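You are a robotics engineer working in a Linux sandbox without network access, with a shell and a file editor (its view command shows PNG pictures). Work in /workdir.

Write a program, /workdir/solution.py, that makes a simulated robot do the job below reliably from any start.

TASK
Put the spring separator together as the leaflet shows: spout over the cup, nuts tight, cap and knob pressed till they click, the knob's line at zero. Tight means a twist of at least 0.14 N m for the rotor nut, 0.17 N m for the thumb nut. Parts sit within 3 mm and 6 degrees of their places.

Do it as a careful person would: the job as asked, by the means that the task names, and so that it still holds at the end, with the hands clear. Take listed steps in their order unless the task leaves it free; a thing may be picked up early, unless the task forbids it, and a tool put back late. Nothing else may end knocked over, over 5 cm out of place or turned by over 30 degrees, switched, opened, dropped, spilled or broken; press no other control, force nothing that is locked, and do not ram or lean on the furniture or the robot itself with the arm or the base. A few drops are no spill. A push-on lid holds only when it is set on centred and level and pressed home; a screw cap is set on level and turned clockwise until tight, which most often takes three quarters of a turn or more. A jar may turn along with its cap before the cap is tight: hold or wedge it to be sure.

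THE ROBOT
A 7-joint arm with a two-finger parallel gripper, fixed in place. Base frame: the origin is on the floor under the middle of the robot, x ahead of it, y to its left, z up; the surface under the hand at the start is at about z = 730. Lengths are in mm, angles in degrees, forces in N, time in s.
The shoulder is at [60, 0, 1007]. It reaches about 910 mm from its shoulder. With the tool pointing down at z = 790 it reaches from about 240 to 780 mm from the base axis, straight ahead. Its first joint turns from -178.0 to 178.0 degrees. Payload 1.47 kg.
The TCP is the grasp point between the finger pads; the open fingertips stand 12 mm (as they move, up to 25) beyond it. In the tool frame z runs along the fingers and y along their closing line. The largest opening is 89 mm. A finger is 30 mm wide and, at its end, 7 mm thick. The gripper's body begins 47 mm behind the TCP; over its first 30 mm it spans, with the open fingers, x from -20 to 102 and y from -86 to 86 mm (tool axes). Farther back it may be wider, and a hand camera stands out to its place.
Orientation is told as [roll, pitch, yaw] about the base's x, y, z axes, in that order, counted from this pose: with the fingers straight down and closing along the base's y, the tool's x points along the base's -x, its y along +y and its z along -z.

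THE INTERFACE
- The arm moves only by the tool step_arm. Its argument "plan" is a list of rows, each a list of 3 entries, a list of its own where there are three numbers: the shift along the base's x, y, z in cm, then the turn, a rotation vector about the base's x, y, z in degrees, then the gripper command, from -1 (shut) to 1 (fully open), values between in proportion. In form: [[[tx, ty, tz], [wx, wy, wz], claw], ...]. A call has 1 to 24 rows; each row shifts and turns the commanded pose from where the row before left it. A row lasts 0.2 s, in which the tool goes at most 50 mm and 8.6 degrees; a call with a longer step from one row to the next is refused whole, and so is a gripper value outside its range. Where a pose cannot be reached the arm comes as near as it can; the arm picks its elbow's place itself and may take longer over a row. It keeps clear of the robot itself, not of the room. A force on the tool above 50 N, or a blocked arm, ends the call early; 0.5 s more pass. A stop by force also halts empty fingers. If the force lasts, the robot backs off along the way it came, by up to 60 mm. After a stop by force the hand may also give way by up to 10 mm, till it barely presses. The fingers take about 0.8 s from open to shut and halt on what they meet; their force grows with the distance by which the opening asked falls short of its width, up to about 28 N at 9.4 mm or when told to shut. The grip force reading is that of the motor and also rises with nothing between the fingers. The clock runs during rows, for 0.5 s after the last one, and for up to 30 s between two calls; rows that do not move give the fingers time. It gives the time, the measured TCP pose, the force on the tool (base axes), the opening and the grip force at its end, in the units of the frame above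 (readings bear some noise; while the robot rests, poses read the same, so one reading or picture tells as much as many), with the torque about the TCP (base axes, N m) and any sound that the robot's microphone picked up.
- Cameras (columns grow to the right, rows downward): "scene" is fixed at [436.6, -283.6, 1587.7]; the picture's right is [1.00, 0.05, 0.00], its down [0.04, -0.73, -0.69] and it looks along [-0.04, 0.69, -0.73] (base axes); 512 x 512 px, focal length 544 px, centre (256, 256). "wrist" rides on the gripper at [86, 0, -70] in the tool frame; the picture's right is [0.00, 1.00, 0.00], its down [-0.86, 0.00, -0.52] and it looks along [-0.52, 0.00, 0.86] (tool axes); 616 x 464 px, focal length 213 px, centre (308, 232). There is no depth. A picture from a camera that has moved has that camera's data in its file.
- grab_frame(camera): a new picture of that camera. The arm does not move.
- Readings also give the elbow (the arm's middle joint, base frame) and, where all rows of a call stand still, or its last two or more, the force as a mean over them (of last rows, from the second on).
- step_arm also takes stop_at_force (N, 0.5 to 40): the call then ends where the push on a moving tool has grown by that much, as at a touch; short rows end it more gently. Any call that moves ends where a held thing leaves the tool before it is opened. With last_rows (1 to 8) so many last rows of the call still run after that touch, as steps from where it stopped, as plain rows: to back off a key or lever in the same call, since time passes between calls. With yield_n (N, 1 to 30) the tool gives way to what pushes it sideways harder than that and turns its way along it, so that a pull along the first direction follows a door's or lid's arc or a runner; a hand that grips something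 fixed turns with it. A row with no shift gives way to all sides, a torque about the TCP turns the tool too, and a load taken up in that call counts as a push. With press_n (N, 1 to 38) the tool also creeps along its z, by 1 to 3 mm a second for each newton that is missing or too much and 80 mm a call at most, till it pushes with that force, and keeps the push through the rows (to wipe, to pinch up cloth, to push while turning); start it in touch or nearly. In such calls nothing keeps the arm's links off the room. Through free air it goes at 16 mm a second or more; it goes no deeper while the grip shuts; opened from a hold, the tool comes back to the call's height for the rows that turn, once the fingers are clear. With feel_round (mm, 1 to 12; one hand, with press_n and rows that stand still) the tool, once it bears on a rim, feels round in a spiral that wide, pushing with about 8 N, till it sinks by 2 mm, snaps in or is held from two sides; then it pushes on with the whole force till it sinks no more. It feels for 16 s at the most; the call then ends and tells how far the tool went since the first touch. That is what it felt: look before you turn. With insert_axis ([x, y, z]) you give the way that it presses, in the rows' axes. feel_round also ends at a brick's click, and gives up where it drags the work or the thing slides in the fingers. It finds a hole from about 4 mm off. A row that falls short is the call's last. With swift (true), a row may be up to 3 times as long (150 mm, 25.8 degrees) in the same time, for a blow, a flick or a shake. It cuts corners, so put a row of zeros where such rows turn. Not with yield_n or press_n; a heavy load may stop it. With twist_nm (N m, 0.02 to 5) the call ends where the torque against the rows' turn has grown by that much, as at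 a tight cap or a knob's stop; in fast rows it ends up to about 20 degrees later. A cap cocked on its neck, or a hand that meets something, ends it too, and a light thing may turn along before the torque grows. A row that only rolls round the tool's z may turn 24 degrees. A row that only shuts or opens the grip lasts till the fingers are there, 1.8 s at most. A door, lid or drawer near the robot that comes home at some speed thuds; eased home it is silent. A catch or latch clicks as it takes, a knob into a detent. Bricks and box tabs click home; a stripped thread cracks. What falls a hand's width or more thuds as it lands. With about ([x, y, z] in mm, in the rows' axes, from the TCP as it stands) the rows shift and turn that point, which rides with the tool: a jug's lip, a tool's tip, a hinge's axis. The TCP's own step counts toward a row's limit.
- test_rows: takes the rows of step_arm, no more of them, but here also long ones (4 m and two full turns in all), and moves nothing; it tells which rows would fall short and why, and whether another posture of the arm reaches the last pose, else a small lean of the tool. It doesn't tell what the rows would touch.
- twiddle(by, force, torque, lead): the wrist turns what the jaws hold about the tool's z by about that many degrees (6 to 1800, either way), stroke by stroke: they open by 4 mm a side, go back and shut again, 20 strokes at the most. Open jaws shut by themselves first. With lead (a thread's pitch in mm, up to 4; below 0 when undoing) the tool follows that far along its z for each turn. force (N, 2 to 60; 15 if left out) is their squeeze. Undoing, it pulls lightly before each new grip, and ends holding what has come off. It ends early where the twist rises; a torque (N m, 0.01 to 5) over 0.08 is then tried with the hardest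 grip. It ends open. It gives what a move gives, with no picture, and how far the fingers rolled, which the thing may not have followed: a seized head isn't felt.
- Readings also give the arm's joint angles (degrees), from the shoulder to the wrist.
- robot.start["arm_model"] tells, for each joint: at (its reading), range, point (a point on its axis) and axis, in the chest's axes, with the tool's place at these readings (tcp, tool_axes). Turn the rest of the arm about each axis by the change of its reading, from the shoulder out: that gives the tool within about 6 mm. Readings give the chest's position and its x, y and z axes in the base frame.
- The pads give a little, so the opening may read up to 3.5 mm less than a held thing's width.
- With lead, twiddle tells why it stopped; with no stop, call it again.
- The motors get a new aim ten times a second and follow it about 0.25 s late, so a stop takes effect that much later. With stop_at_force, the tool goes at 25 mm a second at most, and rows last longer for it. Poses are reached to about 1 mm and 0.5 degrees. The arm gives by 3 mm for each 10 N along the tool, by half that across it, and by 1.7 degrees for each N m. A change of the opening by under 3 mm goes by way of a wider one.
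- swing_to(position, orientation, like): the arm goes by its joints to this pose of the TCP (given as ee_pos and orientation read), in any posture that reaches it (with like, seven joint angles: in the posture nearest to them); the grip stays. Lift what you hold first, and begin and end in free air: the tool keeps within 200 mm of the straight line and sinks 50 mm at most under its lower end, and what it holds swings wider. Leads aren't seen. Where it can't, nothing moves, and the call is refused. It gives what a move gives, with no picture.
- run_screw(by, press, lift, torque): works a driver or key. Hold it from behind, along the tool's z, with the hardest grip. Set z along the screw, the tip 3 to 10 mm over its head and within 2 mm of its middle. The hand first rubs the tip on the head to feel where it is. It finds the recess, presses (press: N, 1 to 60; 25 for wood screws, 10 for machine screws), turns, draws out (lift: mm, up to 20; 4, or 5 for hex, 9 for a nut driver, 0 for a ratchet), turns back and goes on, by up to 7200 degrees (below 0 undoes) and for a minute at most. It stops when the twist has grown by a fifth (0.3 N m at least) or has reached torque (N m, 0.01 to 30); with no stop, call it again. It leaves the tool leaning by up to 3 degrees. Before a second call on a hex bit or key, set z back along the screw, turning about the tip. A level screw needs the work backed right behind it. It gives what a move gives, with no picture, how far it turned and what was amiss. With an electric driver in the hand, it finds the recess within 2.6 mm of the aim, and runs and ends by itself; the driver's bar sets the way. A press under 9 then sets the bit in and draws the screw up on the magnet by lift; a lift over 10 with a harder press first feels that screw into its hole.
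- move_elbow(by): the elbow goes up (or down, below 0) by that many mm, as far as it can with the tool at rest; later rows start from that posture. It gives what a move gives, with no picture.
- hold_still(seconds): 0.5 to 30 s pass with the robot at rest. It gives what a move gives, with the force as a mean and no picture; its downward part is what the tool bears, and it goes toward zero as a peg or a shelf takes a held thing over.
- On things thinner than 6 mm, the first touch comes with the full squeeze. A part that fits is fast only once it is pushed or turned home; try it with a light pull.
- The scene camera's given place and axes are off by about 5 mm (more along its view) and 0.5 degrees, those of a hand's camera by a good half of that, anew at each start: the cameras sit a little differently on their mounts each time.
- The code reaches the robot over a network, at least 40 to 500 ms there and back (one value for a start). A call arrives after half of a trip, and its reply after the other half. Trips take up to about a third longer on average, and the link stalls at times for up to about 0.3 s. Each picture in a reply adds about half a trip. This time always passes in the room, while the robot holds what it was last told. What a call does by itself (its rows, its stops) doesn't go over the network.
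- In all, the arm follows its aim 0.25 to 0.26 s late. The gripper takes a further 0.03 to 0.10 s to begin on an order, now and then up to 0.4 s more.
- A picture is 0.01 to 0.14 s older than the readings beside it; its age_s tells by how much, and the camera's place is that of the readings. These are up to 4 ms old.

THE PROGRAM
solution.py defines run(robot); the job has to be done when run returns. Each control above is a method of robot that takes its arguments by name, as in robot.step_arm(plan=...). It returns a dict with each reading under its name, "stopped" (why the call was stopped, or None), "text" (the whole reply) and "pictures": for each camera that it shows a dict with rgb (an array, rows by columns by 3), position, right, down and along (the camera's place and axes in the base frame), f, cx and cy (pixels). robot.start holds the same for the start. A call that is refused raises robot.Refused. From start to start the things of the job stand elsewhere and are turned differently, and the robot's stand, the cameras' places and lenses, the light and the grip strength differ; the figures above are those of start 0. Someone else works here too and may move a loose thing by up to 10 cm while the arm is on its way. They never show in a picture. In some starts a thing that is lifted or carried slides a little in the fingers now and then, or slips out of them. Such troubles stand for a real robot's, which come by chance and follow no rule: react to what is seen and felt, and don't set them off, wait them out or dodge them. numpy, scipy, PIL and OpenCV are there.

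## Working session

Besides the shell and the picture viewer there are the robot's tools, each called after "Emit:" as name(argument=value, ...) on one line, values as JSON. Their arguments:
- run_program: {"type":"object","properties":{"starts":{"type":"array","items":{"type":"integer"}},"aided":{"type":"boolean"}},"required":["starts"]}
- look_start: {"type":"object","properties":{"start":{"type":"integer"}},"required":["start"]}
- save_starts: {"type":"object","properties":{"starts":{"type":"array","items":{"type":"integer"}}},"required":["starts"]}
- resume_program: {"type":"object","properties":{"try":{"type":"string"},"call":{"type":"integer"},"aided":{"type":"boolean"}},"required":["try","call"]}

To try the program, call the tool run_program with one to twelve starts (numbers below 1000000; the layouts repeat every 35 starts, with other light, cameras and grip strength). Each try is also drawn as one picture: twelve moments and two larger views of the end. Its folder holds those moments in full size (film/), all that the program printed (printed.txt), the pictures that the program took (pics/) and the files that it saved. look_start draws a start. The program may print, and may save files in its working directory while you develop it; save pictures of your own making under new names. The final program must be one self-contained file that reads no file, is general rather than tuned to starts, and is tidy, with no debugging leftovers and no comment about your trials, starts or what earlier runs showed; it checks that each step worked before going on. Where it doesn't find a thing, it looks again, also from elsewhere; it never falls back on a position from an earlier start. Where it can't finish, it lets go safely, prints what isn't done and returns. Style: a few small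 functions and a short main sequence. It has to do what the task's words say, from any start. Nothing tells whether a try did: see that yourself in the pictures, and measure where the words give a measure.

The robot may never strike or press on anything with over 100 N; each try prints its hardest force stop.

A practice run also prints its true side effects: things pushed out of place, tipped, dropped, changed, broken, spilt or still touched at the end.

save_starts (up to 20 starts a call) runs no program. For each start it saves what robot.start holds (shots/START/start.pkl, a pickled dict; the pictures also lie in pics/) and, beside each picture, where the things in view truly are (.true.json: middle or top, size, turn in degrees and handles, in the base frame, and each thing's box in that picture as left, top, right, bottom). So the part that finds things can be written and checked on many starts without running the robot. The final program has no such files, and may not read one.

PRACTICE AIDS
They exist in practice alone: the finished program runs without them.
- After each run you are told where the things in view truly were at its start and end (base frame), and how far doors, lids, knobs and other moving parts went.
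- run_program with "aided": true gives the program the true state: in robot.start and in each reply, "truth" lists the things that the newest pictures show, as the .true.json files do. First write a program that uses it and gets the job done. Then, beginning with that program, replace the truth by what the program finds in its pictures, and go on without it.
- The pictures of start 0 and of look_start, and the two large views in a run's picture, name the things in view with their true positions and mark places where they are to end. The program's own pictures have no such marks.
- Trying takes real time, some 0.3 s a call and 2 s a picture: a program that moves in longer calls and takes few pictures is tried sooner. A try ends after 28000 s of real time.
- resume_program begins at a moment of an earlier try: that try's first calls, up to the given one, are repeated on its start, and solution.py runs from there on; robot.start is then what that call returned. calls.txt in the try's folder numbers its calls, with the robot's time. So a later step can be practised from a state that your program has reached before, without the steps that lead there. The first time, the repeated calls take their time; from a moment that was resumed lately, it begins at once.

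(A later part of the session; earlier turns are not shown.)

```bash
cd /workdir; cat src/a_geometry.py src/b_kit.py src/c_vision.py
```

```text
"""Puts the spring separator together in the order of its leaflet.

Every thing is known as a small solid model whose edges are fitted to the hand camera's pictures.
Lengths are in mm and angles in degrees. Poses are 4 x 4 matrices in the robot's base frame.
"""
import re
from contextlib import suppress
from dataclasses import dataclass
from functools import cached_property
from itertools import cycle, islice, product

import cv2
import numpy as np
from numpy.linalg import inv, norm
from scipy.ndimage import gaussian_filter
from scipy.spatial import Delaunay
from scipy.spatial.distance import cdist
from scipy.spatial.transform import Rotation


class Trouble(Exception):
    """A step did not work out."""


# ---------------------------------------------------------------- poses

X, Y, UP = np.eye(3)
TOOL_DOWN = np.diag([-1.0, 1.0, -1.0])


def turn(axis, angle):
    return Rotation.from_rotvec(np.asarray(axis, float) * angle, degrees=True).as_matrix()


def pose(place=(0, 0, 0), axes=np.eye(3)):
    T = np.eye(4)
    T[:3, :3], T[:3, 3] = axes, place
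    return T


def upright(x, y, z, yaw=0.0):
    return pose((x, y, z), turn(UP, yaw))


def nudge(six):
    return pose(six[:3], turn(six[3:6], 1))


def raised(T, dz):
    return pose(UP * dz) @ T


def tool_pose(place, heading, pitch=0.0):
    """Fingers down, the camera's side toward heading; pitch swings the fingers that way too."""
    return pose(place, turn(UP, heading + 180) @ TOOL_DOWN @ turn(Y, pitch))


def carry_points(T, points):
    return np.asarray(points, float) @ T[:3, :3].T + T[:3, 3]


def unit(angle):
    a = np.radians(angle)
    return np.stack([np.cos(a), np.sin(a), 0 * a], -1)


def wrap(angle, period=360):
    return (angle + period / 2) % period - period / 2


def yaw_of(T):
    return np.degrees(np.arctan2(T[1, 0], T[0, 0]))


def tilt_of(T):
    return np.degrees(np.arccos(min(1.0, abs(T[2, 2]))))


def apart(A, B):
    return norm(A[:2, 3] - B[:2, 3])


def rotation_between(A, B):
    return Rotation.from_matrix(B[:3, :3] @ A[:3, :3].T).as_rotvec(degrees=True)


# ---------------------------------------------------------------- solids
# A solid tells which points are inside it. It lists the edges that a camera sees, and the lines that
# cover its skin, as rows of point and tangent.

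def line(a, b):
    a, b = np.array(a, float), np.array(b, float)
    count = int(2 + 1.1 * norm(b - a) ** 0.62)
    along = (np.arange(count) + 0.8) / (count + 0.6)
    return np.c_[a + along[:, None] * (b - a), np.tile((b - a) / norm(b - a), (count, 1))]


def arc(centre, radius, start=0.0, span=360.0):
    count = max(2, int((14 + 1.6 * radius) * span / 360))
    out = unit(start + span * (np.arange(count) + 0.5) / count)
    return np.c_[centre + radius * out, np.cross(UP, out)]


class Solid:
    @cached_property
    def bounds(self):
        points = skin_of([self])
        return np.array([points.min(0) - 0.3, points.max(0) + 0.3])


class Round(Solid):
    """An upright tube or cone; rims names the circles that show from above (b: bottom, t: top)."""

    def __init__(self, z, radius, bore=0.0, at=(0, 0), rims="bt"):
        self.z, self.at, self.rims = z, np.array([*at, 0.0]), rims
        self.radius, self.bore = np.resize(radius, 2), np.resize(bore, 2)

    def inside(self, P):
        r, z = np.hypot(P[..., 0] - self.at[0], P[..., 1] - self.at[1]), P[..., 2]
        return ((z > self.z[0]) & (z < self.z[1]) & (r < np.interp(z, self.z, self.radius) - 0.15)
                & (r >= np.interp(z, self.z, self.bore) * 1.005))

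    def edges(self, eye):
        found = [arc(self.at + UP * self.z[k], r) for k in (0, 1) if "bt"[k] in self.rims or eye[2] < 0
                 for r in (self.radius[k], self.bore[k]) if r]
        e, height = eye - self.at, self.z[1] - self.z[0]
        graze = (self.radius[0] + np.diff(self.radius)[0] * (e[2] - self.z[0]) / height) / (norm(e[:2]) + 1e-6)
        if abs(graze) < 1 and height > 4.5:
            for side in (-1, 1):
                out = unit(np.degrees(np.arctan2(e[1], e[0]) + side * np.arccos(graze)))
                found.append(line(*(self.at + out * r + UP * z for r, z in zip(self.radius, self.z))))
        return found

    def skin(self):
        levels = np.linspace(*self.z, 2 + int(np.ptp(self.z) / 8))
        return [arc(self.at + UP * z, np.interp(z, self.z, self.radius)) for z in levels]


class Block(Solid):
    """A box; rims names the edges that show (b: bottom, t: top, v: upright)."""

    def __init__(self, x, y, z, axes=np.eye(3), rims="btv", solid=True):
        self.low, self.high = np.array([x, y, z], float).T
        self.axes, self.solid = axes, solid
        corners = [(x[0], y[0]), (x[1], y[0]), (x[1], y[1]), (x[0], y[1])]
        self.frame = [(kind, line(axes @ a, axes @ b)) for p, q in zip(corners, corners[1:] + corners[:1])
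                      for kind, a, b in (("b", (*p, z[0]), (*q, z[0])), ("t", (*p, z[1]), (*q, z[1])),
                                         ("v", (*p, z[0]), (*p, z[1])))]
        self.lines = [edge for kind, edge in self.frame if kind in rims]

    def inside(self, P):
        Q = P @ self.axes
        return ((Q > self.low + 0.1) & (Q < self.high - 0.1)).all(-1) & self.solid

    def edges(self, eye):
        return self.lines

    def skin(self):
        return [edge for _, edge in self.frame]


class Lozenge(Solid):
    """A plate stretched over a big circle and two small ones at either side of it."""

    def __init__(self, z, radius, ear, span):
        self.z, self.radius, self.tip = z, radius, span + ear
        angle = np.degrees(np.arccos((radius - ear) / span))
        self.normal, top = unit(angle), UP * z[1]
        self.lines = []
        for half in (0, 180):
            ear_at = top + span * unit(half)
            self.lines += [arc(top, radius, half + angle, 180 - 2 * angle), arc(ear_at, ear, half - angle, 2 * angle)]
            self.lines += [line(top + radius * n, ear_at + ear * n) for n in unit(half + np.array([-angle, angle]))]

    def inside(self, P):
        Q = abs(P)
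        return ((P[..., 2] > self.z[0]) & (P[..., 2] < self.z[1]) & (Q @ self.normal < self.radius - 0.3)
                & (Q[..., 0] < self.tip - 1) & (Q[..., 1] < self.radius - 1))

    def edges(self, eye):
        return self.lines

    def skin(self):
        return self.lines + [edge - (0, 0, np.ptp(self.z), 0, 0, 0) for edge in self.lines]


def edges_of(shape, eye):
    return np.vstack([edge for solid in shape for edge in solid.edges(eye)])


def skin_of(shape):
    return np.vstack([edge for solid in shape for edge in solid.skin()])[:, :3]


def hidden_by(shape, points, eye):
    """Which points the shape hides from the eye; a ray is tried where it crosses a solid's bounds."""
    length = norm(eye - points, axis=1)
    rays, hidden = (eye - points) / length[:, None] + 1e-9, np.zeros(len(points), bool)
    for solid in shape:
        cuts = (solid.bounds[:, None] - points) / rays
        near, far = np.maximum(cuts.min(0).max(1), 0.6), np.minimum(cuts.max(0).min(1), length)
        hit = far > near
        if hit.any():
            along = near[hit, None] + (far - near)[hit, None] * np.linspace(0, 1, 32) ** 1.6
            hidden[hit] |= solid.inside(points[hit, None] + along[..., None] * rays[hit, None]).any(1)
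    return hidden


# ---------------------------------------------------------------- the kit
# The base's frame lies on the table under the spindle: x along the tie rods, -y toward the cup.
# A part's frame lies in the middle of its underside. A tint is log(R/G), log(B/G) and log(G),
# counted from the table's own.

TABLE_Z = 730.0
PITCH = 1.0
RODS = (-68.0, 68.0)
QUARTERS = (0, 90, 180, 270)
BASE = [Block((-87, 87), (-65.3, 65), (0, 48.2), rims="tv"), Block((-87, 87), (-137.1, -60), (0, 14.5), rims="t"),
        Round((48, 51.9), 47.25, rims="t"), *(Round((54, 156), 2.85, at=(x, 0), rims="") for x in RODS),
        Round((52, 61.5), 7.6, rims=""), Block((-5, 5), (-5, 5), (62, 86), rims="v"), Round((86, 99), 2.9, rims="")]
PADDLE_REST = [Block((-15.6, 15.6), (-61.8, 61.8), (0, 11.6), rims="t")]
LEAFLET = np.array([(x, 0.35 * z, z) for x in range(-220, 221, 10) for z in range(0, 271, 10)])


@dataclass(frozen=True)
class Grip:
    """A way to hold a part.

    width: what lies between the pads; spare: how much wider they open; low: the least height of the
    fingertips on the part; side: how far a pinched wall is from the part's axis.
    """
    width: float
    spare: float
    low: float
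    side: float = 0.0
    headings: tuple = tuple(range(0, 360, 15))


@dataclass(frozen=True)
class Looks:
    """From above a part has this tint within radius at this height; mark: points of a tint that tells its turn."""
    tint: tuple
    radius: float
    height: float
    mark: tuple = ()
    mark_tint: tuple = ()


@dataclass(frozen=True, eq=False)
class Kind:
    """A kind of part.

    sink: how far above its seat it first meets the machine; play: how far above its seat it is past every rim;
    ways: in how many turns it is alike; even: whether it is alike upside down too;
    thread, snap: how much of the way home is screwed or pressed; tight: the twist (N m) that it must bear;
    wriggle: how far it is turned to and fro when it sticks; stand: its height on the table.
    """
    name: str
    shape: list
    looks: Looks
    grips: list
    seats: list
    sink: float
    play: float
    ways: int = 24
    even: bool = False
    thread: float = 0.0
    snap: float = 0.0
    tight: float = 0.0
    wriggle: float = 0.0
    stand: float = 0.0

    @cached_property
    def skin(self):
        return skin_of(self.shape)

    @cached_property
    def top(self):
        return self.skin[:, 2].max()

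    @cached_property
    def radius(self):
        return norm(self.skin[:, :2], axis=1).max()

    @property
    def middle(self):
        return UP * self.top / 2

    @property
    def topples(self):
        return self.radius < 30


def wall_grips(width, low, radius, headings=range(0, 360, 15)):
    """Pinches on either side of a tube; the headings are those for its one side, and mirrored for the other."""
    return [Grip(width, 16, low, radius, tuple(headings)), Grip(width, 16, low, -radius, tuple(180 - h for h in headings))]


BLACK = (-0.02, 0.05, -0.9)
KNOB = Kind("knob", [Round((0, 15.8), 12.1), Block((-1.2, 1.2), (1, 11), (15.8, 17), rims="t")],
            Looks(BLACK, 10, 16, tuple((0, y, 17) for y in range(5, 11)), (0, 0, 1)),
            [Grip(24.2, 12, 6)], [upright(60, -104, 16.7)], 9.3, 3.5, ways=1, snap=1.3)
CUP = Kind("cup", [Round((0, 40), (23, 27.3), (0, 24.8))], Looks((-1.14, 0.56, -1.08), 22, 40),
           [Grip(54, 12, 24)], [upright(0, -102, 16)], 6, 1.1, wriggle=11)
SPACER = Kind("spacer", [Round((0, 10), 13.6, 8.3)], Looks(BLACK, 11, 10),
              [Grip(27.2, 12, 1.5)], [upright(0, 0, 53)], 47, 4.5, even=True)
ROTOR = Kind("rotor", [
    Round((0, 4.5), 44.05, rims="t"), Round((4.5, 26), 12.5, rims="t"),
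    Block((-4.9, 4.9), (-4.9, 4.9), (25, 26), rims="t", solid=False),
    *(Block((18.3, 42.6), (-5, 5), (4.5, 13.6), turn(UP, a), "t") for a in QUARTERS),
    *(Block((21.3, 39.6), (-2.1, 2.1), (5, 13.6), turn(UP, a), "t", False) for a in QUARTERS)],
    Looks((0.02, -0.06, -0.15), 25, 13.6), [Grip(25, 12, 15)], [upright(0, 0, 63)], 37, 7, ways=4, wriggle=2)
ROTOR_NUT = Kind("rotor nut", [Round((5.2, 22), 11.9), Round((21, 22), 3.4, rims="t"), Round((0, 5.2), 7.5, rims="")],
                 Looks((0.23, -0.88, -0.35), 10, 22), [Grip(23.8, 12, 8)], [upright(0, 0, 89)],
                 11, 2.7, thread=6, tight=0.14)
PADDLE = Kind("paddle", [Block((-8.6, 8.6), (-1.95, 1.95), (0, 27.8))], Looks((0.9, -0.09, -0.8), 3, 22),
              [Grip(3.9, 9, 15, headings=(0, 180))], [upright(*(30.3 * unit(a))[:2], 68, a) for a in QUARTERS],
              9, 4.5, ways=2, even=True, stand=5)
LINER = Kind("liner", [Round((0, 40), 50.25, 48.1)], Looks((0, 0, -0.7), 40, 40),
             wall_grips(4.3, 27, 49), [upright(0, 0, 50)], 62, 2)
DRUM = Kind("drum", [Round((0, 88), 54.6, 51.6), Block((-13.3, 13.3), (-70.6, -41), (60.7, 86.4), turn(X, 22)),
                     Block((-13.5, 13.5), (-63.2, -53), (36, 70), rims="tv")],
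            Looks((-0.06, 0.01, -0.06), 50, 88,
                  tuple((x, y, z) for x in range(-12, 13, 6) for y, z in ((-60, 62), (-70, 56), (-80, 52))), (1, -1, 0)),
            wall_grips(5.6, 64, 52.3, range(45, 301, 15)), [upright(0, 0, 50)], 62, 5, ways=1)
LID = Kind("lid", [Lozenge((6, 10.5), 56.7, 10.5, 68), Round((10.5, 29), 21.1, 14.75, rims="t"),
                   *(Round((10, 10.9), 3.2, at=(x, 0), rims="t") for x in RODS)],
           Looks((-0.04, 0.08, -0.6), 30, 10), [Grip(41.4, 13, 13)], [upright(0, 0, 133)], 20, 2.5, ways=2)
THUMB_NUT = Kind("thumb nut", [Round((5.6, 16), 12.3), Round((15, 16), 3, rims="t"), Round((0, 5.6), 8, rims="")],
                 Looks(BLACK, 10, 16), [Grip(24.6, 12, 4)], [upright(x, 0, 144) for x in RODS],
                 13, 3, thread=6, tight=0.17)
HOPPER = Kind("hopper", [Round((38.5, 52), 28, 25.1, rims="t"), Round((18, 38.5), (17, 28), rims=""),
                         Round((13.8, 16.8), 19.2), Round((0, 13.8), 13.7, rims="")],
              Looks((0.64, -0.9, -1.05), 22, 52), [Grip(56, 12, 37)], [upright(0, 0, 148.3)], 14, 6)
CAP = Kind("cap", [Round((6, 8.95), 28.6, rims="t"), Round((8.95, 24), 7.5, rims="t")], Looks((0, 0.03, 0.3), 24, 8.95),
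           [Grip(15.5, 12, 12)], [upright(0, 0, 194.3)], 7, 2, snap=2)
LEAFLET_ORDER = (KNOB, CUP, SPACER, ROTOR, ROTOR_NUT, PADDLE, LINER, DRUM, LID, THUMB_NUT, HOPPER, CAP)
PLAINEST_FIRST = (CUP, HOPPER, ROTOR_NUT, PADDLE, LID, CAP, ROTOR, LINER, DRUM, KNOB, SPACER, THUMB_NUT)


# ---------------------------------------------------------------- seeing

CAMERA_IN_TOOL = pose((86.37, 0, -69.93), np.array([[0, 1, 0], [-0.85584, 0, -0.51724], [-0.51724, 0, 0.85584]]).T)
ON_TABLE = (6, 6, 0, 0, 0, 8)


class View:
    """A picture with its camera's pose; mount corrects the pose that is given with it."""

    def __init__(self, picture, mount=np.eye(4), gap=None):
        axes = Rotation.from_matrix(np.c_[picture["right"], picture["down"], picture["along"]]).as_matrix()
        self.given = pose(picture["position"], axes)
        self.camera, self.tool = self.given @ mount, self.given @ inv(CAMERA_IN_TOOL)
        self.focal, self.centre = picture["f"], np.array([picture["cx"], picture["cy"]]) - 0.5
        self.image = picture["rgb"].astype(np.float32)
        self.free = np.zeros(self.image.shape[:2], np.uint8)
        self.free[3:-3, 3:-3] = 1
        if gap is not None:
            self.blank_hand(gap / 2, mount)

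    def blank_hand(self, half, mount):
        tip = fingertip(2 * half)
        self.free[388:] = 0
        for side in (-1, 1):
            for x, y, z in ((15.7, (half - 0.7, half + 8.5), (tip - 38, tip)), (17, (half, half + 17), (-30, tip - 19)),
                            (15, (half + 8, half + 30), (-50, tip - 42))):
                corners = [(a, side * b, c) for a in (-x, x) for b in y for c in z]
                outline = self.pixels(corners, CAMERA_IN_TOOL @ mount)
                cv2.fillConvexPoly(self.free, cv2.convexHull(outline.round().astype(np.int32)), 0)

    def pixels(self, points, camera=None):
        Q = carry_points(inv(self.camera if camera is None else camera), points)
        return self.centre + self.focal * Q[..., :2] / np.maximum(Q[..., 2:], 1)

    def on_level(self, uv, z):
        ray = self.camera[:3, :3] @ np.r_[(uv - self.centre) / self.focal, 1]
        return self.camera[:3, 3] + ray * (z - self.camera[2, 3]) / ray[2]

    def sees(self, uv):
        return self.sample(uv, self.free, cv2.INTER_NEAREST) > 0

    def sample(self, uv, image=None, how=cv2.INTER_CUBIC):
        image = self.image if image is None else image
        grid = uv.astype(np.float32).reshape(-1, uv.shape[-2], 2)
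        values = cv2.remap(image, grid, None, how, borderMode=cv2.BORDER_REPLICATE)
        return values.reshape(uv.shape[:-1] + image.shape[2:])

    def steps_across(self, uv, normals, width):
        """Along each normal: where the colour changes fastest, and how strongly (0 to 1)."""
        offsets = np.arange(-width - 1, width + 1.01, 0.5)
        tangents = normals[:, ::-1] * [1, -1]
        profile = sum(self.sample((uv + k * tangents)[:, None] + offsets[:, None] * normals[:, None])
                      for k in (-1, 0, 1)) / 3
        slope = norm(profile[:, 2:] - profile[:, :-2], axis=2) / (profile[:, 1:-1].mean(2) + 40)
        a, b, c = slope[:, :-2], slope[:, 1:-1], slope[:, 2:]
        peak = (b > a) & (b >= c)
        places = offsets[2:-2] + peak * 0.25 * (a - c) / np.minimum(a - 2 * b + c, -1e-9)
        return places, peak * b ** 2 / (b ** 2 + 0.01) * (0.5 + 0.5 * b / (b + 0.3))


def visible_edges(shape, T, view, camera, screens=()):
    """The model's edge points that this view shows, with their normals in the picture."""
    eye = (inv(T) @ camera)[:3, 3]
    edges = edges_of(shape, eye)
    edges = edges[view.sees(view.pixels(carry_points(T, edges[:, :3]), camera))]
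    for other, U in [(shape, T), *screens]:
        edges = edges[~hidden_by(other, carry_points(inv(U) @ T, edges[:, :3]), (inv(U) @ camera)[:3, 3])]
    uv, ahead = (view.pixels(carry_points(T, edges[:, :3] + k * edges[:, 3:]), camera) for k in (0, 0.1))
    return edges[:, :3], (ahead - uv)[:, ::-1] * [1, -1] / (norm(ahead - uv, axis=1)[:, None] + 1e-9)


@dataclass
class Fit:
    pose: np.ndarray
    score: float = 0.0
    points: int = 0
    mount: np.ndarray = None


def fit(shape, start, views, spread=ON_TABLE, blurs=(3, 1.5, 0.7), screens=(), frame=None, mount_spread=(0,) * 6):
    """Moves a model from start till its edges lie on the pictures' edges.

    spread is how far it may be off along and about the axes of frame (its own, if none is given),
    mount_spread the same for the camera on its mount; blurs are the match widths in pixels.
    """
    frame = start if frame is None else frame
    spread = np.r_[spread, mount_spread].astype(float)
    free, state = np.flatnonzero(spread), np.zeros(12)

    def poses(s):
        return frame @ nudge(s[:6]) @ inv(frame) @ start, nudge(s[6:])

    def project(s):
        T, mount = poses(s)
        return [view.pixels(carry_points(T, P), view.camera @ mount) for view, P, _ in seen]

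    for blur in blurs:
        T, mount = poses(state)
        seen = [(view, *visible_edges(shape, T, view, view.camera @ mount, screens)) for view in views]
        seen = [entry for entry in seen if len(entry[1])]
        if not seen:
            return Fit(T, 0.0, 0, mount)
        uv, normals = project(state), np.vstack([entry[2] for entry in seen])
        places, strength = map(np.vstack, zip(*(view.steps_across(at, n, np.ceil(2 + 2 * blur))
                                                for (view, _, n), at in zip(seen, uv))))
        slopes = np.stack([((np.vstack(project(state + 0.02 * e)) - np.vstack(uv)) * normals).sum(1) / 0.02
                           for e in np.eye(12)[free]], 1)
        step = np.zeros(len(free))
        for _ in range(12):
            match = strength * np.exp(-0.5 * ((places - (slopes @ step)[:, None]) / blur) ** 2)
            total = match.sum(1)
            weight, target = total / (total + 0.25) / blur ** 2, (match * places).sum(1) / (total + 1e-9)
            step = np.linalg.solve(slopes.T @ (slopes * weight[:, None]) + np.diag(spread[free] ** -2),
                                   slopes.T @ (weight * target) - state[free] / spread[free] ** 2)
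        state[free] += step
    T, mount = poses(state)
    return Fit(T, match.max(1).mean(), len(match), mount)


def best_fit(shape, starts, views, spread, **options):
    """The best of the fits from several starts; the first is kept unless another is clearly better."""
    fits = [fit(shape, start, views, spread, **options) for start in starts]
    return max(fits, key=lambda found: found.score * (1.1 if found is fits[0] else 1))


def guess_base(view):
    """The base's rough pose from its green top faces, or None."""
    logs = np.log(cv2.GaussianBlur(view.image, (0, 0), 0.8) + 8)
    red, green, blue = (logs - np.median(logs[view.free > 0], axis=0)).transpose(2, 0, 1)
    teal = ((green - red > 0.13) & (blue - green < 0.75 * (green - red)) & (blue > red)).astype(np.uint8) & view.free
    count, _, stats, centres = cv2.connectedComponentsWithStats(cv2.dilate(teal, np.ones((3, 3))))
    x, y = np.mgrid[-80:81:16, -130:61:14].reshape(2, -1)
    faces = np.c_[x, y, np.where(y > -65, 48, 14)]
    green_at = faces[(np.hypot(x, y) > 52) & (np.hypot(x, y + 104) > 34)]
    outside = np.vstack(Block((-96, 96), (-146, 74), (0, 20), rims="t").lines)[:, :3]
    other_at = np.vstack([faces[np.hypot(x, y) < 42], outside])
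    shifts = np.mgrid[-60:61:5, -60:61:5, 0:1].reshape(3, -1).T
    best = (0.45, None)
    for blob in 1 + np.argsort(-stats[1:, cv2.CC_STAT_AREA])[:2]:
        middle = view.on_level(centres[blob], TABLE_Z + 30)
        for yaw in range(0, 360, 5):
            T = upright(*(middle + 36 * unit(yaw + 90))[:2], TABLE_Z, yaw)
            on, off = (view.sample(view.pixels(shifts[:, None] + carry_points(T, P)), teal, cv2.INTER_NEAREST).mean(1)
                       for P in (green_at, other_at))
            k = (on - off).argmax()
            best = max(best, (on[k] - off[k], pose(shifts[k]) @ T), key=lambda entry: entry[0])
    return best[1]


def fingertip(gap):
    """How far the fingertips stand beyond the TCP at this opening."""
    return np.interp(gap, (0, 20, 36, 53, 71, 89), (24.5, 24.7, 24, 22, 18.2, 12))
```

```bash
cd /workdir; cat src/d_finding.py src/e_arm.py
```

```text
# ---------------------------------------------------------------- finding things on the table

CELL = 1.5


def tint_match(kind, tints):
    return np.exp(-0.5 * (((np.asarray(tints) - kind.looks.tint) / (0.25, 0.25, 0.5)) ** 2).sum(-1))


def peaks_of(value, least):
    return (value == cv2.dilate(value, np.ones((15, 15)))) & (value > max(least, 0.3 * value.max()))


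class Chart:
    """Views laid onto level planes round the base; an edge that truly lies at a level shows sharply there."""

    def __init__(self, views, base):
        self.views, self.base, self.levels, self.tints = views, base, {}, []
        self.spots = carry_points(base, np.dstack(np.meshgrid(np.arange(-480, 430, CELL), np.arange(-340, 280, CELL), 0)))
        for view in views:
            logs = np.log(view.image + 8)
            uv = view.pixels(self.spots[30:-70:8, 70:-60:8].reshape(-1, 3))
            logs -= np.median(view.sample(uv[view.sees(uv)], logs), 0)
            self.tints.append(np.dstack([logs[..., 0] - logs[..., 1], logs[..., 2] - logs[..., 1], logs[..., 1]]))

    def samples(self, points):
        """Each view's tints at the points, and their weights: the steeper the look, the greater."""
        for view, tints in zip(self.views, self.tints):
            uv, rays = view.pixels(points), view.camera[:3, 3] - points
            weight = view.sees(uv) * np.maximum(rays[..., 2] / norm(rays, axis=-1), 0) ** 3
            yield view.sample(uv, tints, cv2.INTER_LINEAR), weight[..., None].astype(np.float32)

    def views_near(self, spot):
        return sorted(self.views, key=lambda view: (not view.sees(view.pixels([spot]))[0], norm(view.camera[:3, 3] - spot)))[:4]

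    def tints_at(self, points):
        samples = list(self.samples(points))
        return sum(tints * weight for tints, weight in samples) / (sum(weight for _, weight in samples) + 1e-6)

    def edges_at(self, z):
        """The edges at this height, as vectors at twice the angle of their normals."""
        if z not in self.levels:
            edges, total = 0, 0.15
            for tints, weight in self.samples(self.spots + UP * z):
                x, y = cv2.Sobel(tints, -1, 1, 0), cv2.Sobel(tints, -1, 0, 1)
                doubled = np.dstack([(x * x - y * y).sum(2), 2 * (x * y).sum(2)])
                edges += weight * doubled / ((x * x + y * y).sum(2, keepdims=True) + 0.3)
                total += weight
            self.levels[z] = edges / total
        return self.levels[z]

    def votes(self, edges):
        """How well these level edges match with their origin at each spot."""
        votes = 0
        for z in np.unique(edges[:, 2]):
            x, y, _, along_x, along_y, _ = edges[edges[:, 2] == z].T
            half = int(max(abs(x).max(), abs(y).max()) / CELL) + 1
            kernel = np.zeros((2, 2 * half + 1, 2 * half + 1))
            rows, columns = np.round(np.array([y, x]) / CELL).astype(int) + half
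            kernel[:, rows, columns] = along_y ** 2 - along_x ** 2, -2 * along_x * along_y
            votes += sum(cv2.filter2D(self.edges_at(z)[..., k], -1, kernel[k], borderType=cv2.BORDER_CONSTANT)
                         for k in (0, 1))
        return votes / len(edges)

    def likely_spots(self, kind):
        """Where a part of this kind may stand, by its tint and its circles; the likeliest first."""
        looks, eye = kind.looks, np.array([0, 0.01, 3000])
        disc = cv2.getStructuringElement(cv2.MORPH_ELLIPSE, (2 * int(looks.radius / CELL) + 1,) * 2)
        tints = self.tints_at(self.spots + UP * (kind.stand + looks.height))
        value = tint_match(kind, cv2.filter2D(tints, -1, disc / disc.sum()))
        rounds = [solid for solid in kind.shape if isinstance(solid, Round) and not solid.at.any()]
        if rounds:
            rims = edges_of(rounds, eye)
            value *= self.votes(rims[(abs(rims[:, 5]) < 0.01) & (rims[:, 2] > 1) & ~hidden_by(rounds, rims[:, :3], eye)])
        peaks = peaks_of(value, 0.1)
        return self.spots[peaks][np.argsort(-value[peaks])][:8]

    def patches(self, kind):
        """Patches of the part's tint and size, on the table or on the machine, as rows of place and strength."""
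        x, y, _ = np.moveaxis(carry_points(inv(self.base), self.spots), 2, 0)
        found, size = [], max(8, kind.radius) / CELL
        for z in (4, 14, 26, 58, 80, 150):
            value = tint_match(kind, self.tints_at(self.spots + UP * z))
            value = cv2.GaussianBlur(value, (0, 0), 0.4 * size) - 1.8 * cv2.GaussianBlur(value, (0, 0), 1.5 * size)
            peaks = peaks_of(value * (z < 30 or (abs(x) < 95) & (abs(y) < 75)), 0.03)
            found.append(np.c_[self.spots[peaks] + UP * z, value[peaks]])
        return np.vstack(found)

    def likeness(self, part):
        """How well the tint at the part's place agrees with its own."""
        kind = part.kind
        rings = [UP * kind.looks.height + k * kind.looks.radius * unit(np.arange(0, 360, 30)) for k in (0.7, 1)]
        if part.tilt > 30:
            rings = [kind.middle + k * (kind.skin - kind.middle) for k in (0.5, 0.8)]
        return max(tint_match(kind, self.tints_at(carry_points(part.pose, ring)).mean(0)) for ring in rings)

    def middle_near(self, kind, place):
        """The middle of the space near this place that has the part's tint in every view."""
        grid = place + np.mgrid[-30:31:2, -30:31:2, -24:25:2].transpose(1, 2, 3, 0)
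        value = np.min([tint_match(kind, tints) for tints, _ in self.samples(grid)], 0) * (grid[..., 2] > TABLE_Z)
        value = gaussian_filter(value, max(8, kind.radius) / 4, mode="constant")
        return grid.reshape(-1, 3)[value.argmax()]

    def turned_to_mark(self, kind, T):
        """The pose turned to where the part's mark shows best, and how clearly it shows there."""
        points = np.array([carry_points(T @ upright(0, 0, 0, angle), kind.looks.mark) for angle in range(360)])
        value = self.tints_at(points).mean(1) @ kind.looks.mark_tint
        value -= (np.roll(value, 35) + np.roll(value, -35)) / 2
        return T @ upright(0, 0, 0, value.argmax()), value.max()

    def leaflet(self):
        """Points on the leaflet that leans behind the base, found by its straight foot; none if it isn't near."""
        best = (0.4, np.zeros((0, 3)))
        behind = carry_points(inv(self.base), self.spots)[..., 1] > 85
        for yaw in np.arange(-20, 20.1, 1):
            votes = self.votes(line(-215 * unit(yaw) + UP * 5, 215 * unit(yaw) + UP * 5)) * behind
            if votes.max() > best[0]:
                foot = self.spots[np.unravel_index(votes.argmax(), votes.shape)]
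                best = votes.max(), carry_points(upright(*foot, yaw_of(self.base) + yaw), LEAFLET - 8 * Y)
        return best[1]


@dataclass(eq=False)
class Part:
    kind: Kind
    pose: np.ndarray
    score: float

    @property
    def middle(self):
        return carry_points(self.pose, self.kind.middle)

    @property
    def foot(self):
        return carry_points(self.pose, self.kind.skin)[:, 2].min()

    @property
    def tilt(self):
        return np.degrees(np.arccos(np.clip(self.pose[2, 2], -1, 1)))


def loose_spread(kind, reach):
    return reach, reach, 0, 0, 0, 8 * (kind.ways < 24)


def identify(chart, kind, spot, screens):
    """How well a part of this kind fits what stands at the spot."""
    views, T = chart.views_near(spot), upright(*spot[:2], TABLE_Z + kind.stand)
    if kind.looks.mark:
        T = fit(kind.shape[:1], T, views, (3, 3, 0, 0, 0, 0), screens=screens).pose
        T, clearness = chart.turned_to_mark(kind, T)
        if clearness < 0.33:
            return Fit(T)
    elif kind.ways < 24:
        T = max((fit(kind.shape, T @ upright(0, 0, 0, yaw), views[:2], loose_spread(kind, 3), (2, 1))
                 for yaw in range(0, 360 // kind.ways, 12)), key=lambda found: found.score).pose
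    found = fit(kind.shape, T, views, loose_spread(kind, 3), (2, 1, 0.7), screens)
    dbg('identify', kind.name, carry_points(inv(chart.base), found.pose[:3, 3]), found.score)
    return found


def find_parts(chart, wanted, known=()):
    """The parts besides the known ones that stand on the table, of each kind as many as are wanted at most."""
    def vacant(spot):
        x, y, _ = carry_points(inv(chart.base), spot)
        return (abs(x) > 90 or not -140 < y < 68) and all(
            apart(part.pose, pose(spot)) > part.kind.looks.radius + 10 for part in [*known, *parts])

    parts = []
    for kind in filter(wanted.count, PLAINEST_FIRST):
        screens = [(BASE, chart.base)] + [(part.kind.shape, part.pose) for part in [*known, *parts]]
        fits = [identify(chart, kind, spot, screens) for spot in filter(vacant, chart.likely_spots(kind))]
        for found in sorted(fits, key=lambda found: -found.score):
            lacking = sum(part.kind is kind for part in parts) < wanted.count(kind)
            if lacking and found.score > (0.09 if kind is DRUM else 0.15) and vacant(found.pose[:3, 3]):
                parts.append(Part(kind, found.pose, found.score))
    return parts


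def still_there(chart, part, screens):
    kind = part.kind
    found = fit(kind.shape, part.pose, chart.views_near(part.middle), loose_spread(kind, 1.5), (2, 1, 0.7), screens)
    dbg('there', kind.name, apart(found.pose, part.pose), found.score, part.score, chart.likeness(part))
    return apart(found.pose, part.pose) < 3 and found.score > 0.4 * part.score and chart.likeness(part) > 0.1


def lies(kind):
    """Turns from which a fit finds any way in which the part may have come to rest."""
    spins = (0,) if kind.ways == 24 or kind.looks.mark else range(0, 360 // kind.ways, 15)
    found = [turn(UP, spin) for spin in spins]
    if kind.topples:
        found += [turn(X, 180)] + [turn(UP, heading) @ turn(X, tilt) @ turn(UP, spin) for heading, tilt, spin
                                   in product(range(0, 360, 30), (55, 90), spins[::6])]
    return found


def right_way_up(chart, part):
    """Settles which end is the part's top and where its mark is, as far as its outline leaves that open."""
    kind = part.kind
    flipped = part.pose @ pose(2 * kind.middle, turn(X, 180))
    if kind.even and part.tilt > 95:
        part.pose = flipped
    if kind.looks.mark:
        choices = [chart.turned_to_mark(kind, T) for T in (part.pose, flipped)[:1 + kind.topples]]
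        T, clearness = max(choices, key=lambda choice: choice[1])
        dbg('mark', [c[1] for c in choices])
        part.pose = T if clearness > 0.33 else min(choices, key=lambda choice: choice[0][2, 2])[0]


def recognise(chart, kind, guess, screens):
    """The part as it stands or lies at about the guessed pose; its score tells whether it is there at all."""
    def fitted(T, blurs, spread=(4, 4, 3, 10, 10, 10)):
        found = fit(kind.shape, T, chart.views, spread, blurs, screens, frame=pose(carry_points(T, kind.middle)))
        part = Part(kind, found.pose, found.score)
        part.score *= part.foot > TABLE_Z - 2.5 and found.points > 25
        return part

    middle = carry_points(guess, kind.middle)
    if kind.topples:
        middle = chart.middle_near(kind, middle)
    starts = [pose(middle, axes) @ pose(-kind.middle) for axes in lies(kind)]
    starts = [raised(T, max(0, TABLE_Z - Part(kind, T, 0).foot)) for T in [guess, *starts]]
    rough = sorted((fitted(T, (5, 3, 1.5)) for T in starts), key=lambda part: -part.score)
    part = max((fitted(part.pose, (2, 1, 0.7)) for part in rough[:6]), key=lambda part: part.score)
    right_way_up(chart, part)
    if part.tilt < 8 and part.foot < TABLE_Z + 2:
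        part = fitted(upright(*part.pose[:2, 3], TABLE_Z, yaw_of(part.pose)), (2, 1, 0.7), (2, 2, 0, 0, 0, 3))
    dbg('RECOGNISED', kind.name, part.middle, part.tilt, part.foot - TABLE_Z, part.score, chart.likeness(part))
    return part


# ---------------------------------------------------------------- the arm

FULL_GAP = 89.2
MAX_TWIST = 150
ROW_TIME = 0.2
GIVE = 0.15
STILL = (np.zeros(3), np.zeros(3))
PATIENCE = 3600


class Arm:
    def __init__(self, robot):
        self.robot, self.claw, self.mount, self.held = robot, 1.0, np.eye(4), None
        self.snapped, self.deadline = False, robot.start["time_s"] + PATIENCE
        self.take(robot.start)
        self.aim = self.tool
        model = robot.start["arm_model"]
        joints = np.array(model["point"])
        self.shoulder = np.array(robot.start["chest position"]) + joints[1]
        self.span = norm(joints[3] - joints[1]) + norm(joints[5] - joints[3])
        hand, along = np.array(model["tcp"]) - joints[5], np.array(model["axis"][6])
        self.hand_length, self.wrist_offset = abs(hand @ along), norm(np.cross(hand, along))

    def take(self, reading):
        self.reading, self.gap = reading, reading["finger_gap"]
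        for sound in re.findall("snap|pop", " ".join(re.findall("heard: (.*)", reading.get("text", "")))):
            self.snapped = sound == "snap"
        axes = Rotation.from_euler("xyz", reading["orientation"], degrees=True).as_matrix()
        self.tool = pose(reading["ee_pos"], axes @ TOOL_DOWN)
        return reading

    def call(self, control, **arguments):
        if self.reading["time_s"] > self.deadline:
            raise Trouble("the time is up")
        try:
            return self.take(control(**arguments))
        except self.robot.Refused as refusal:
            raise Trouble(f"a move was refused ({refusal})") from refusal

    def look(self):
        view = View(self.robot.grab_frame(camera="wrist")["pictures"]["wrist"], self.mount, self.gap)
        self.tool = view.tool
        return view

    def bearing(self, place):
        return np.degrees(np.arctan2(*(place - self.shoulder)[1::-1]))

    def twist(self, T):
        return wrap(yaw_of(T) - self.bearing(T[:3, 3]))

    def slack(self, T):
        """How much farther the arm could stretch at this pose."""
        flange = T[:3, 3] - self.hand_length * T[:3, 2] - self.shoulder
        return self.span - np.hypot(flange @ T[:3, 2], norm(np.cross(flange, T[:3, 2])) - self.wrist_offset)

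    def reaches(self, T, margin):
        return margin < self.slack(T) < 440 and abs(self.twist(T)) < MAX_TWIST

    def within_reach(self, T):
        """The pose itself, or the same place with the tool leaning outward as far as it must."""
        outward = unit(self.bearing(T[:3, 3]))
        for _ in range(400):
            if self.slack(T) > 4:
                break
            if T[:3, 2] @ outward < 0.8:
                T = pose(T[:3, 3], turn(np.cross(outward, UP), 0.5) @ T[:3, :3])
            else:
                T = pose(-3 * outward) @ T
        return T

    def pointing_at(self, point, distance, twist=0, lean=0):
        """A pose from which the tool points at a spot, leaning outward as far as the reach needs."""
        bearing = self.bearing(point)
        for lean in range(lean, 61, 4):
            axes = turn(unit(bearing - 90), lean) @ tool_pose(point, bearing + twist)[:3, :3]
            T = pose(point - distance * axes[:, 2], axes)
            if self.slack(T) > 15:
                break
        return self.within_reach(T)

    def arc(self, A, B):
        """Poses from A to B that swing round the shoulder and never wind the wrist past its stop."""
        def polar(T):
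            yaw = yaw_of(T)
            lean = Rotation.from_matrix(turn(UP, -yaw - 180) @ T[:3, :3] @ TOOL_DOWN).as_rotvec(degrees=True)
            return np.r_[self.bearing(T[:3, 3]), norm((T[:3, 3] - self.shoulder)[:2]), T[2, 3], self.twist(T), lean]

        a, b = polar(A), polar(B)
        path = []
        for bearing, radius, z, twist, *lean in np.linspace(a, b, 13):
            place = np.r_[(self.shoulder + radius * unit(bearing))[:2], z]
            path.append(self.within_reach(pose(place, turn(UP, bearing + twist + 180) @ turn(lean, 1) @ TOOL_DOWN)))
        return path

    def step(self, rows, **options):
        """Runs rows of (shift in mm, rotation vector), in as many calls as it takes."""
        plan = [[[float(v) / 10 for v in shift], [float(v) for v in spin], self.claw] for shift, spin in rows]
        for first in range(0, len(plan), 24):
            if self.call(self.robot.step_arm, plan=plan[first:first + 24], **options)["stopped"]:
                break
            if "out of reach" in self.reading["text"]:
                self.aim = self.tool
                raise Trouble("the arm fell short")
        return self.reading

    def unloaded(self):
        """Where the tool would be if the force on it were taken away."""
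        force, along = np.array(self.reading["contact_force"]), self.tool[:3, 2]
        return self.tool[:3, 3] - GIVE * (force + along * (force @ along))

    def follow(self, path, speed=150, spin_rate=41.5, settle=2, **options):
        """Goes through the poses at up to speed (mm/s) and spin_rate (degrees/s); tells whether it got to the last.

        The hand comes to rest at random round the commanded pose, so the aim only leans toward each reading.
        """
        rows, last = [], self.aim
        for T in path:
            shift, spin = T[:3, 3] - last[:3, 3], rotation_between(last, T)
            count = max(1, int(np.ceil(max(norm(shift) / speed, norm(spin) / spin_rate) / ROW_TIME)))
            rows += [(shift / count, spin / count)] * count
            last = T
        stopped = self.step(rows + [STILL] * settle, **options)["stopped"]
        miss, spin = self.unloaded() - last[:3, 3], rotation_between(last, self.tool)
        if stopped and norm(shift) > 1:
            last = pose(shift * (miss @ shift) / (shift @ shift)) @ last
            miss = self.unloaded() - last[:3, 3]
        trust = 1 if norm(miss) > 2.5 or norm(spin) > 1.5 else 0.35
        self.aim = pose(last[:3, 3] + trust * miss, turn(spin, trust) @ last[:3, :3])
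        return not stopped

    def approach(self, T, speed=25, force=5):
        """Goes straight to the pose and tells whether it got there without a touch."""
        return self.follow([self.within_reach(T)], speed, stop_at_force=force)

    def open_to(self, gap):
        self.claw = float(np.clip(2 * gap / FULL_GAP - 1, -1, 1))
        self.step([STILL])

    def raise_elbow(self):
        """Brings the elbow back over the line from shoulder to hand, if it has wandered to the side."""
        wrist = self.tool[:3, 3] - self.hand_length * self.tool[:3, 2]
        if abs((self.reading["elbow"] - self.shoulder) @ unit(self.bearing(wrist) + 90)) > 25:
            self.call(self.robot.move_elbow, by=100)

    def straighten(self, height):
        """If shoulder or wrist have flipped over, rises to that height and swings back into the plain posture."""
        _, _, upper_arm, _, forearm, wrist, _ = self.reading["joint angles"]
        if abs(upper_arm) < 70 and abs(forearm) < 80 and wrist > 0:
            return
        place = np.r_[self.aim[:2, 3], max(height, self.aim[2, 3])]
        with suppress(Trouble):
            self.follow([self.within_reach(pose(place, self.aim[:3, :3]))], speed=100)
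        T = self.within_reach(tool_pose(place, self.bearing(place)))
        angles = Rotation.from_matrix(T[:3, :3] @ TOOL_DOWN).as_euler("xyz", degrees=True)
        with suppress(Trouble):
            self.call(self.robot.swing_to, position=T[:3, 3].tolist(), orientation=angles.tolist(),
                      like=[float(self.bearing(place)), 10, 0, 110, 0, 65, 0])
        self.aim = self.tool
```

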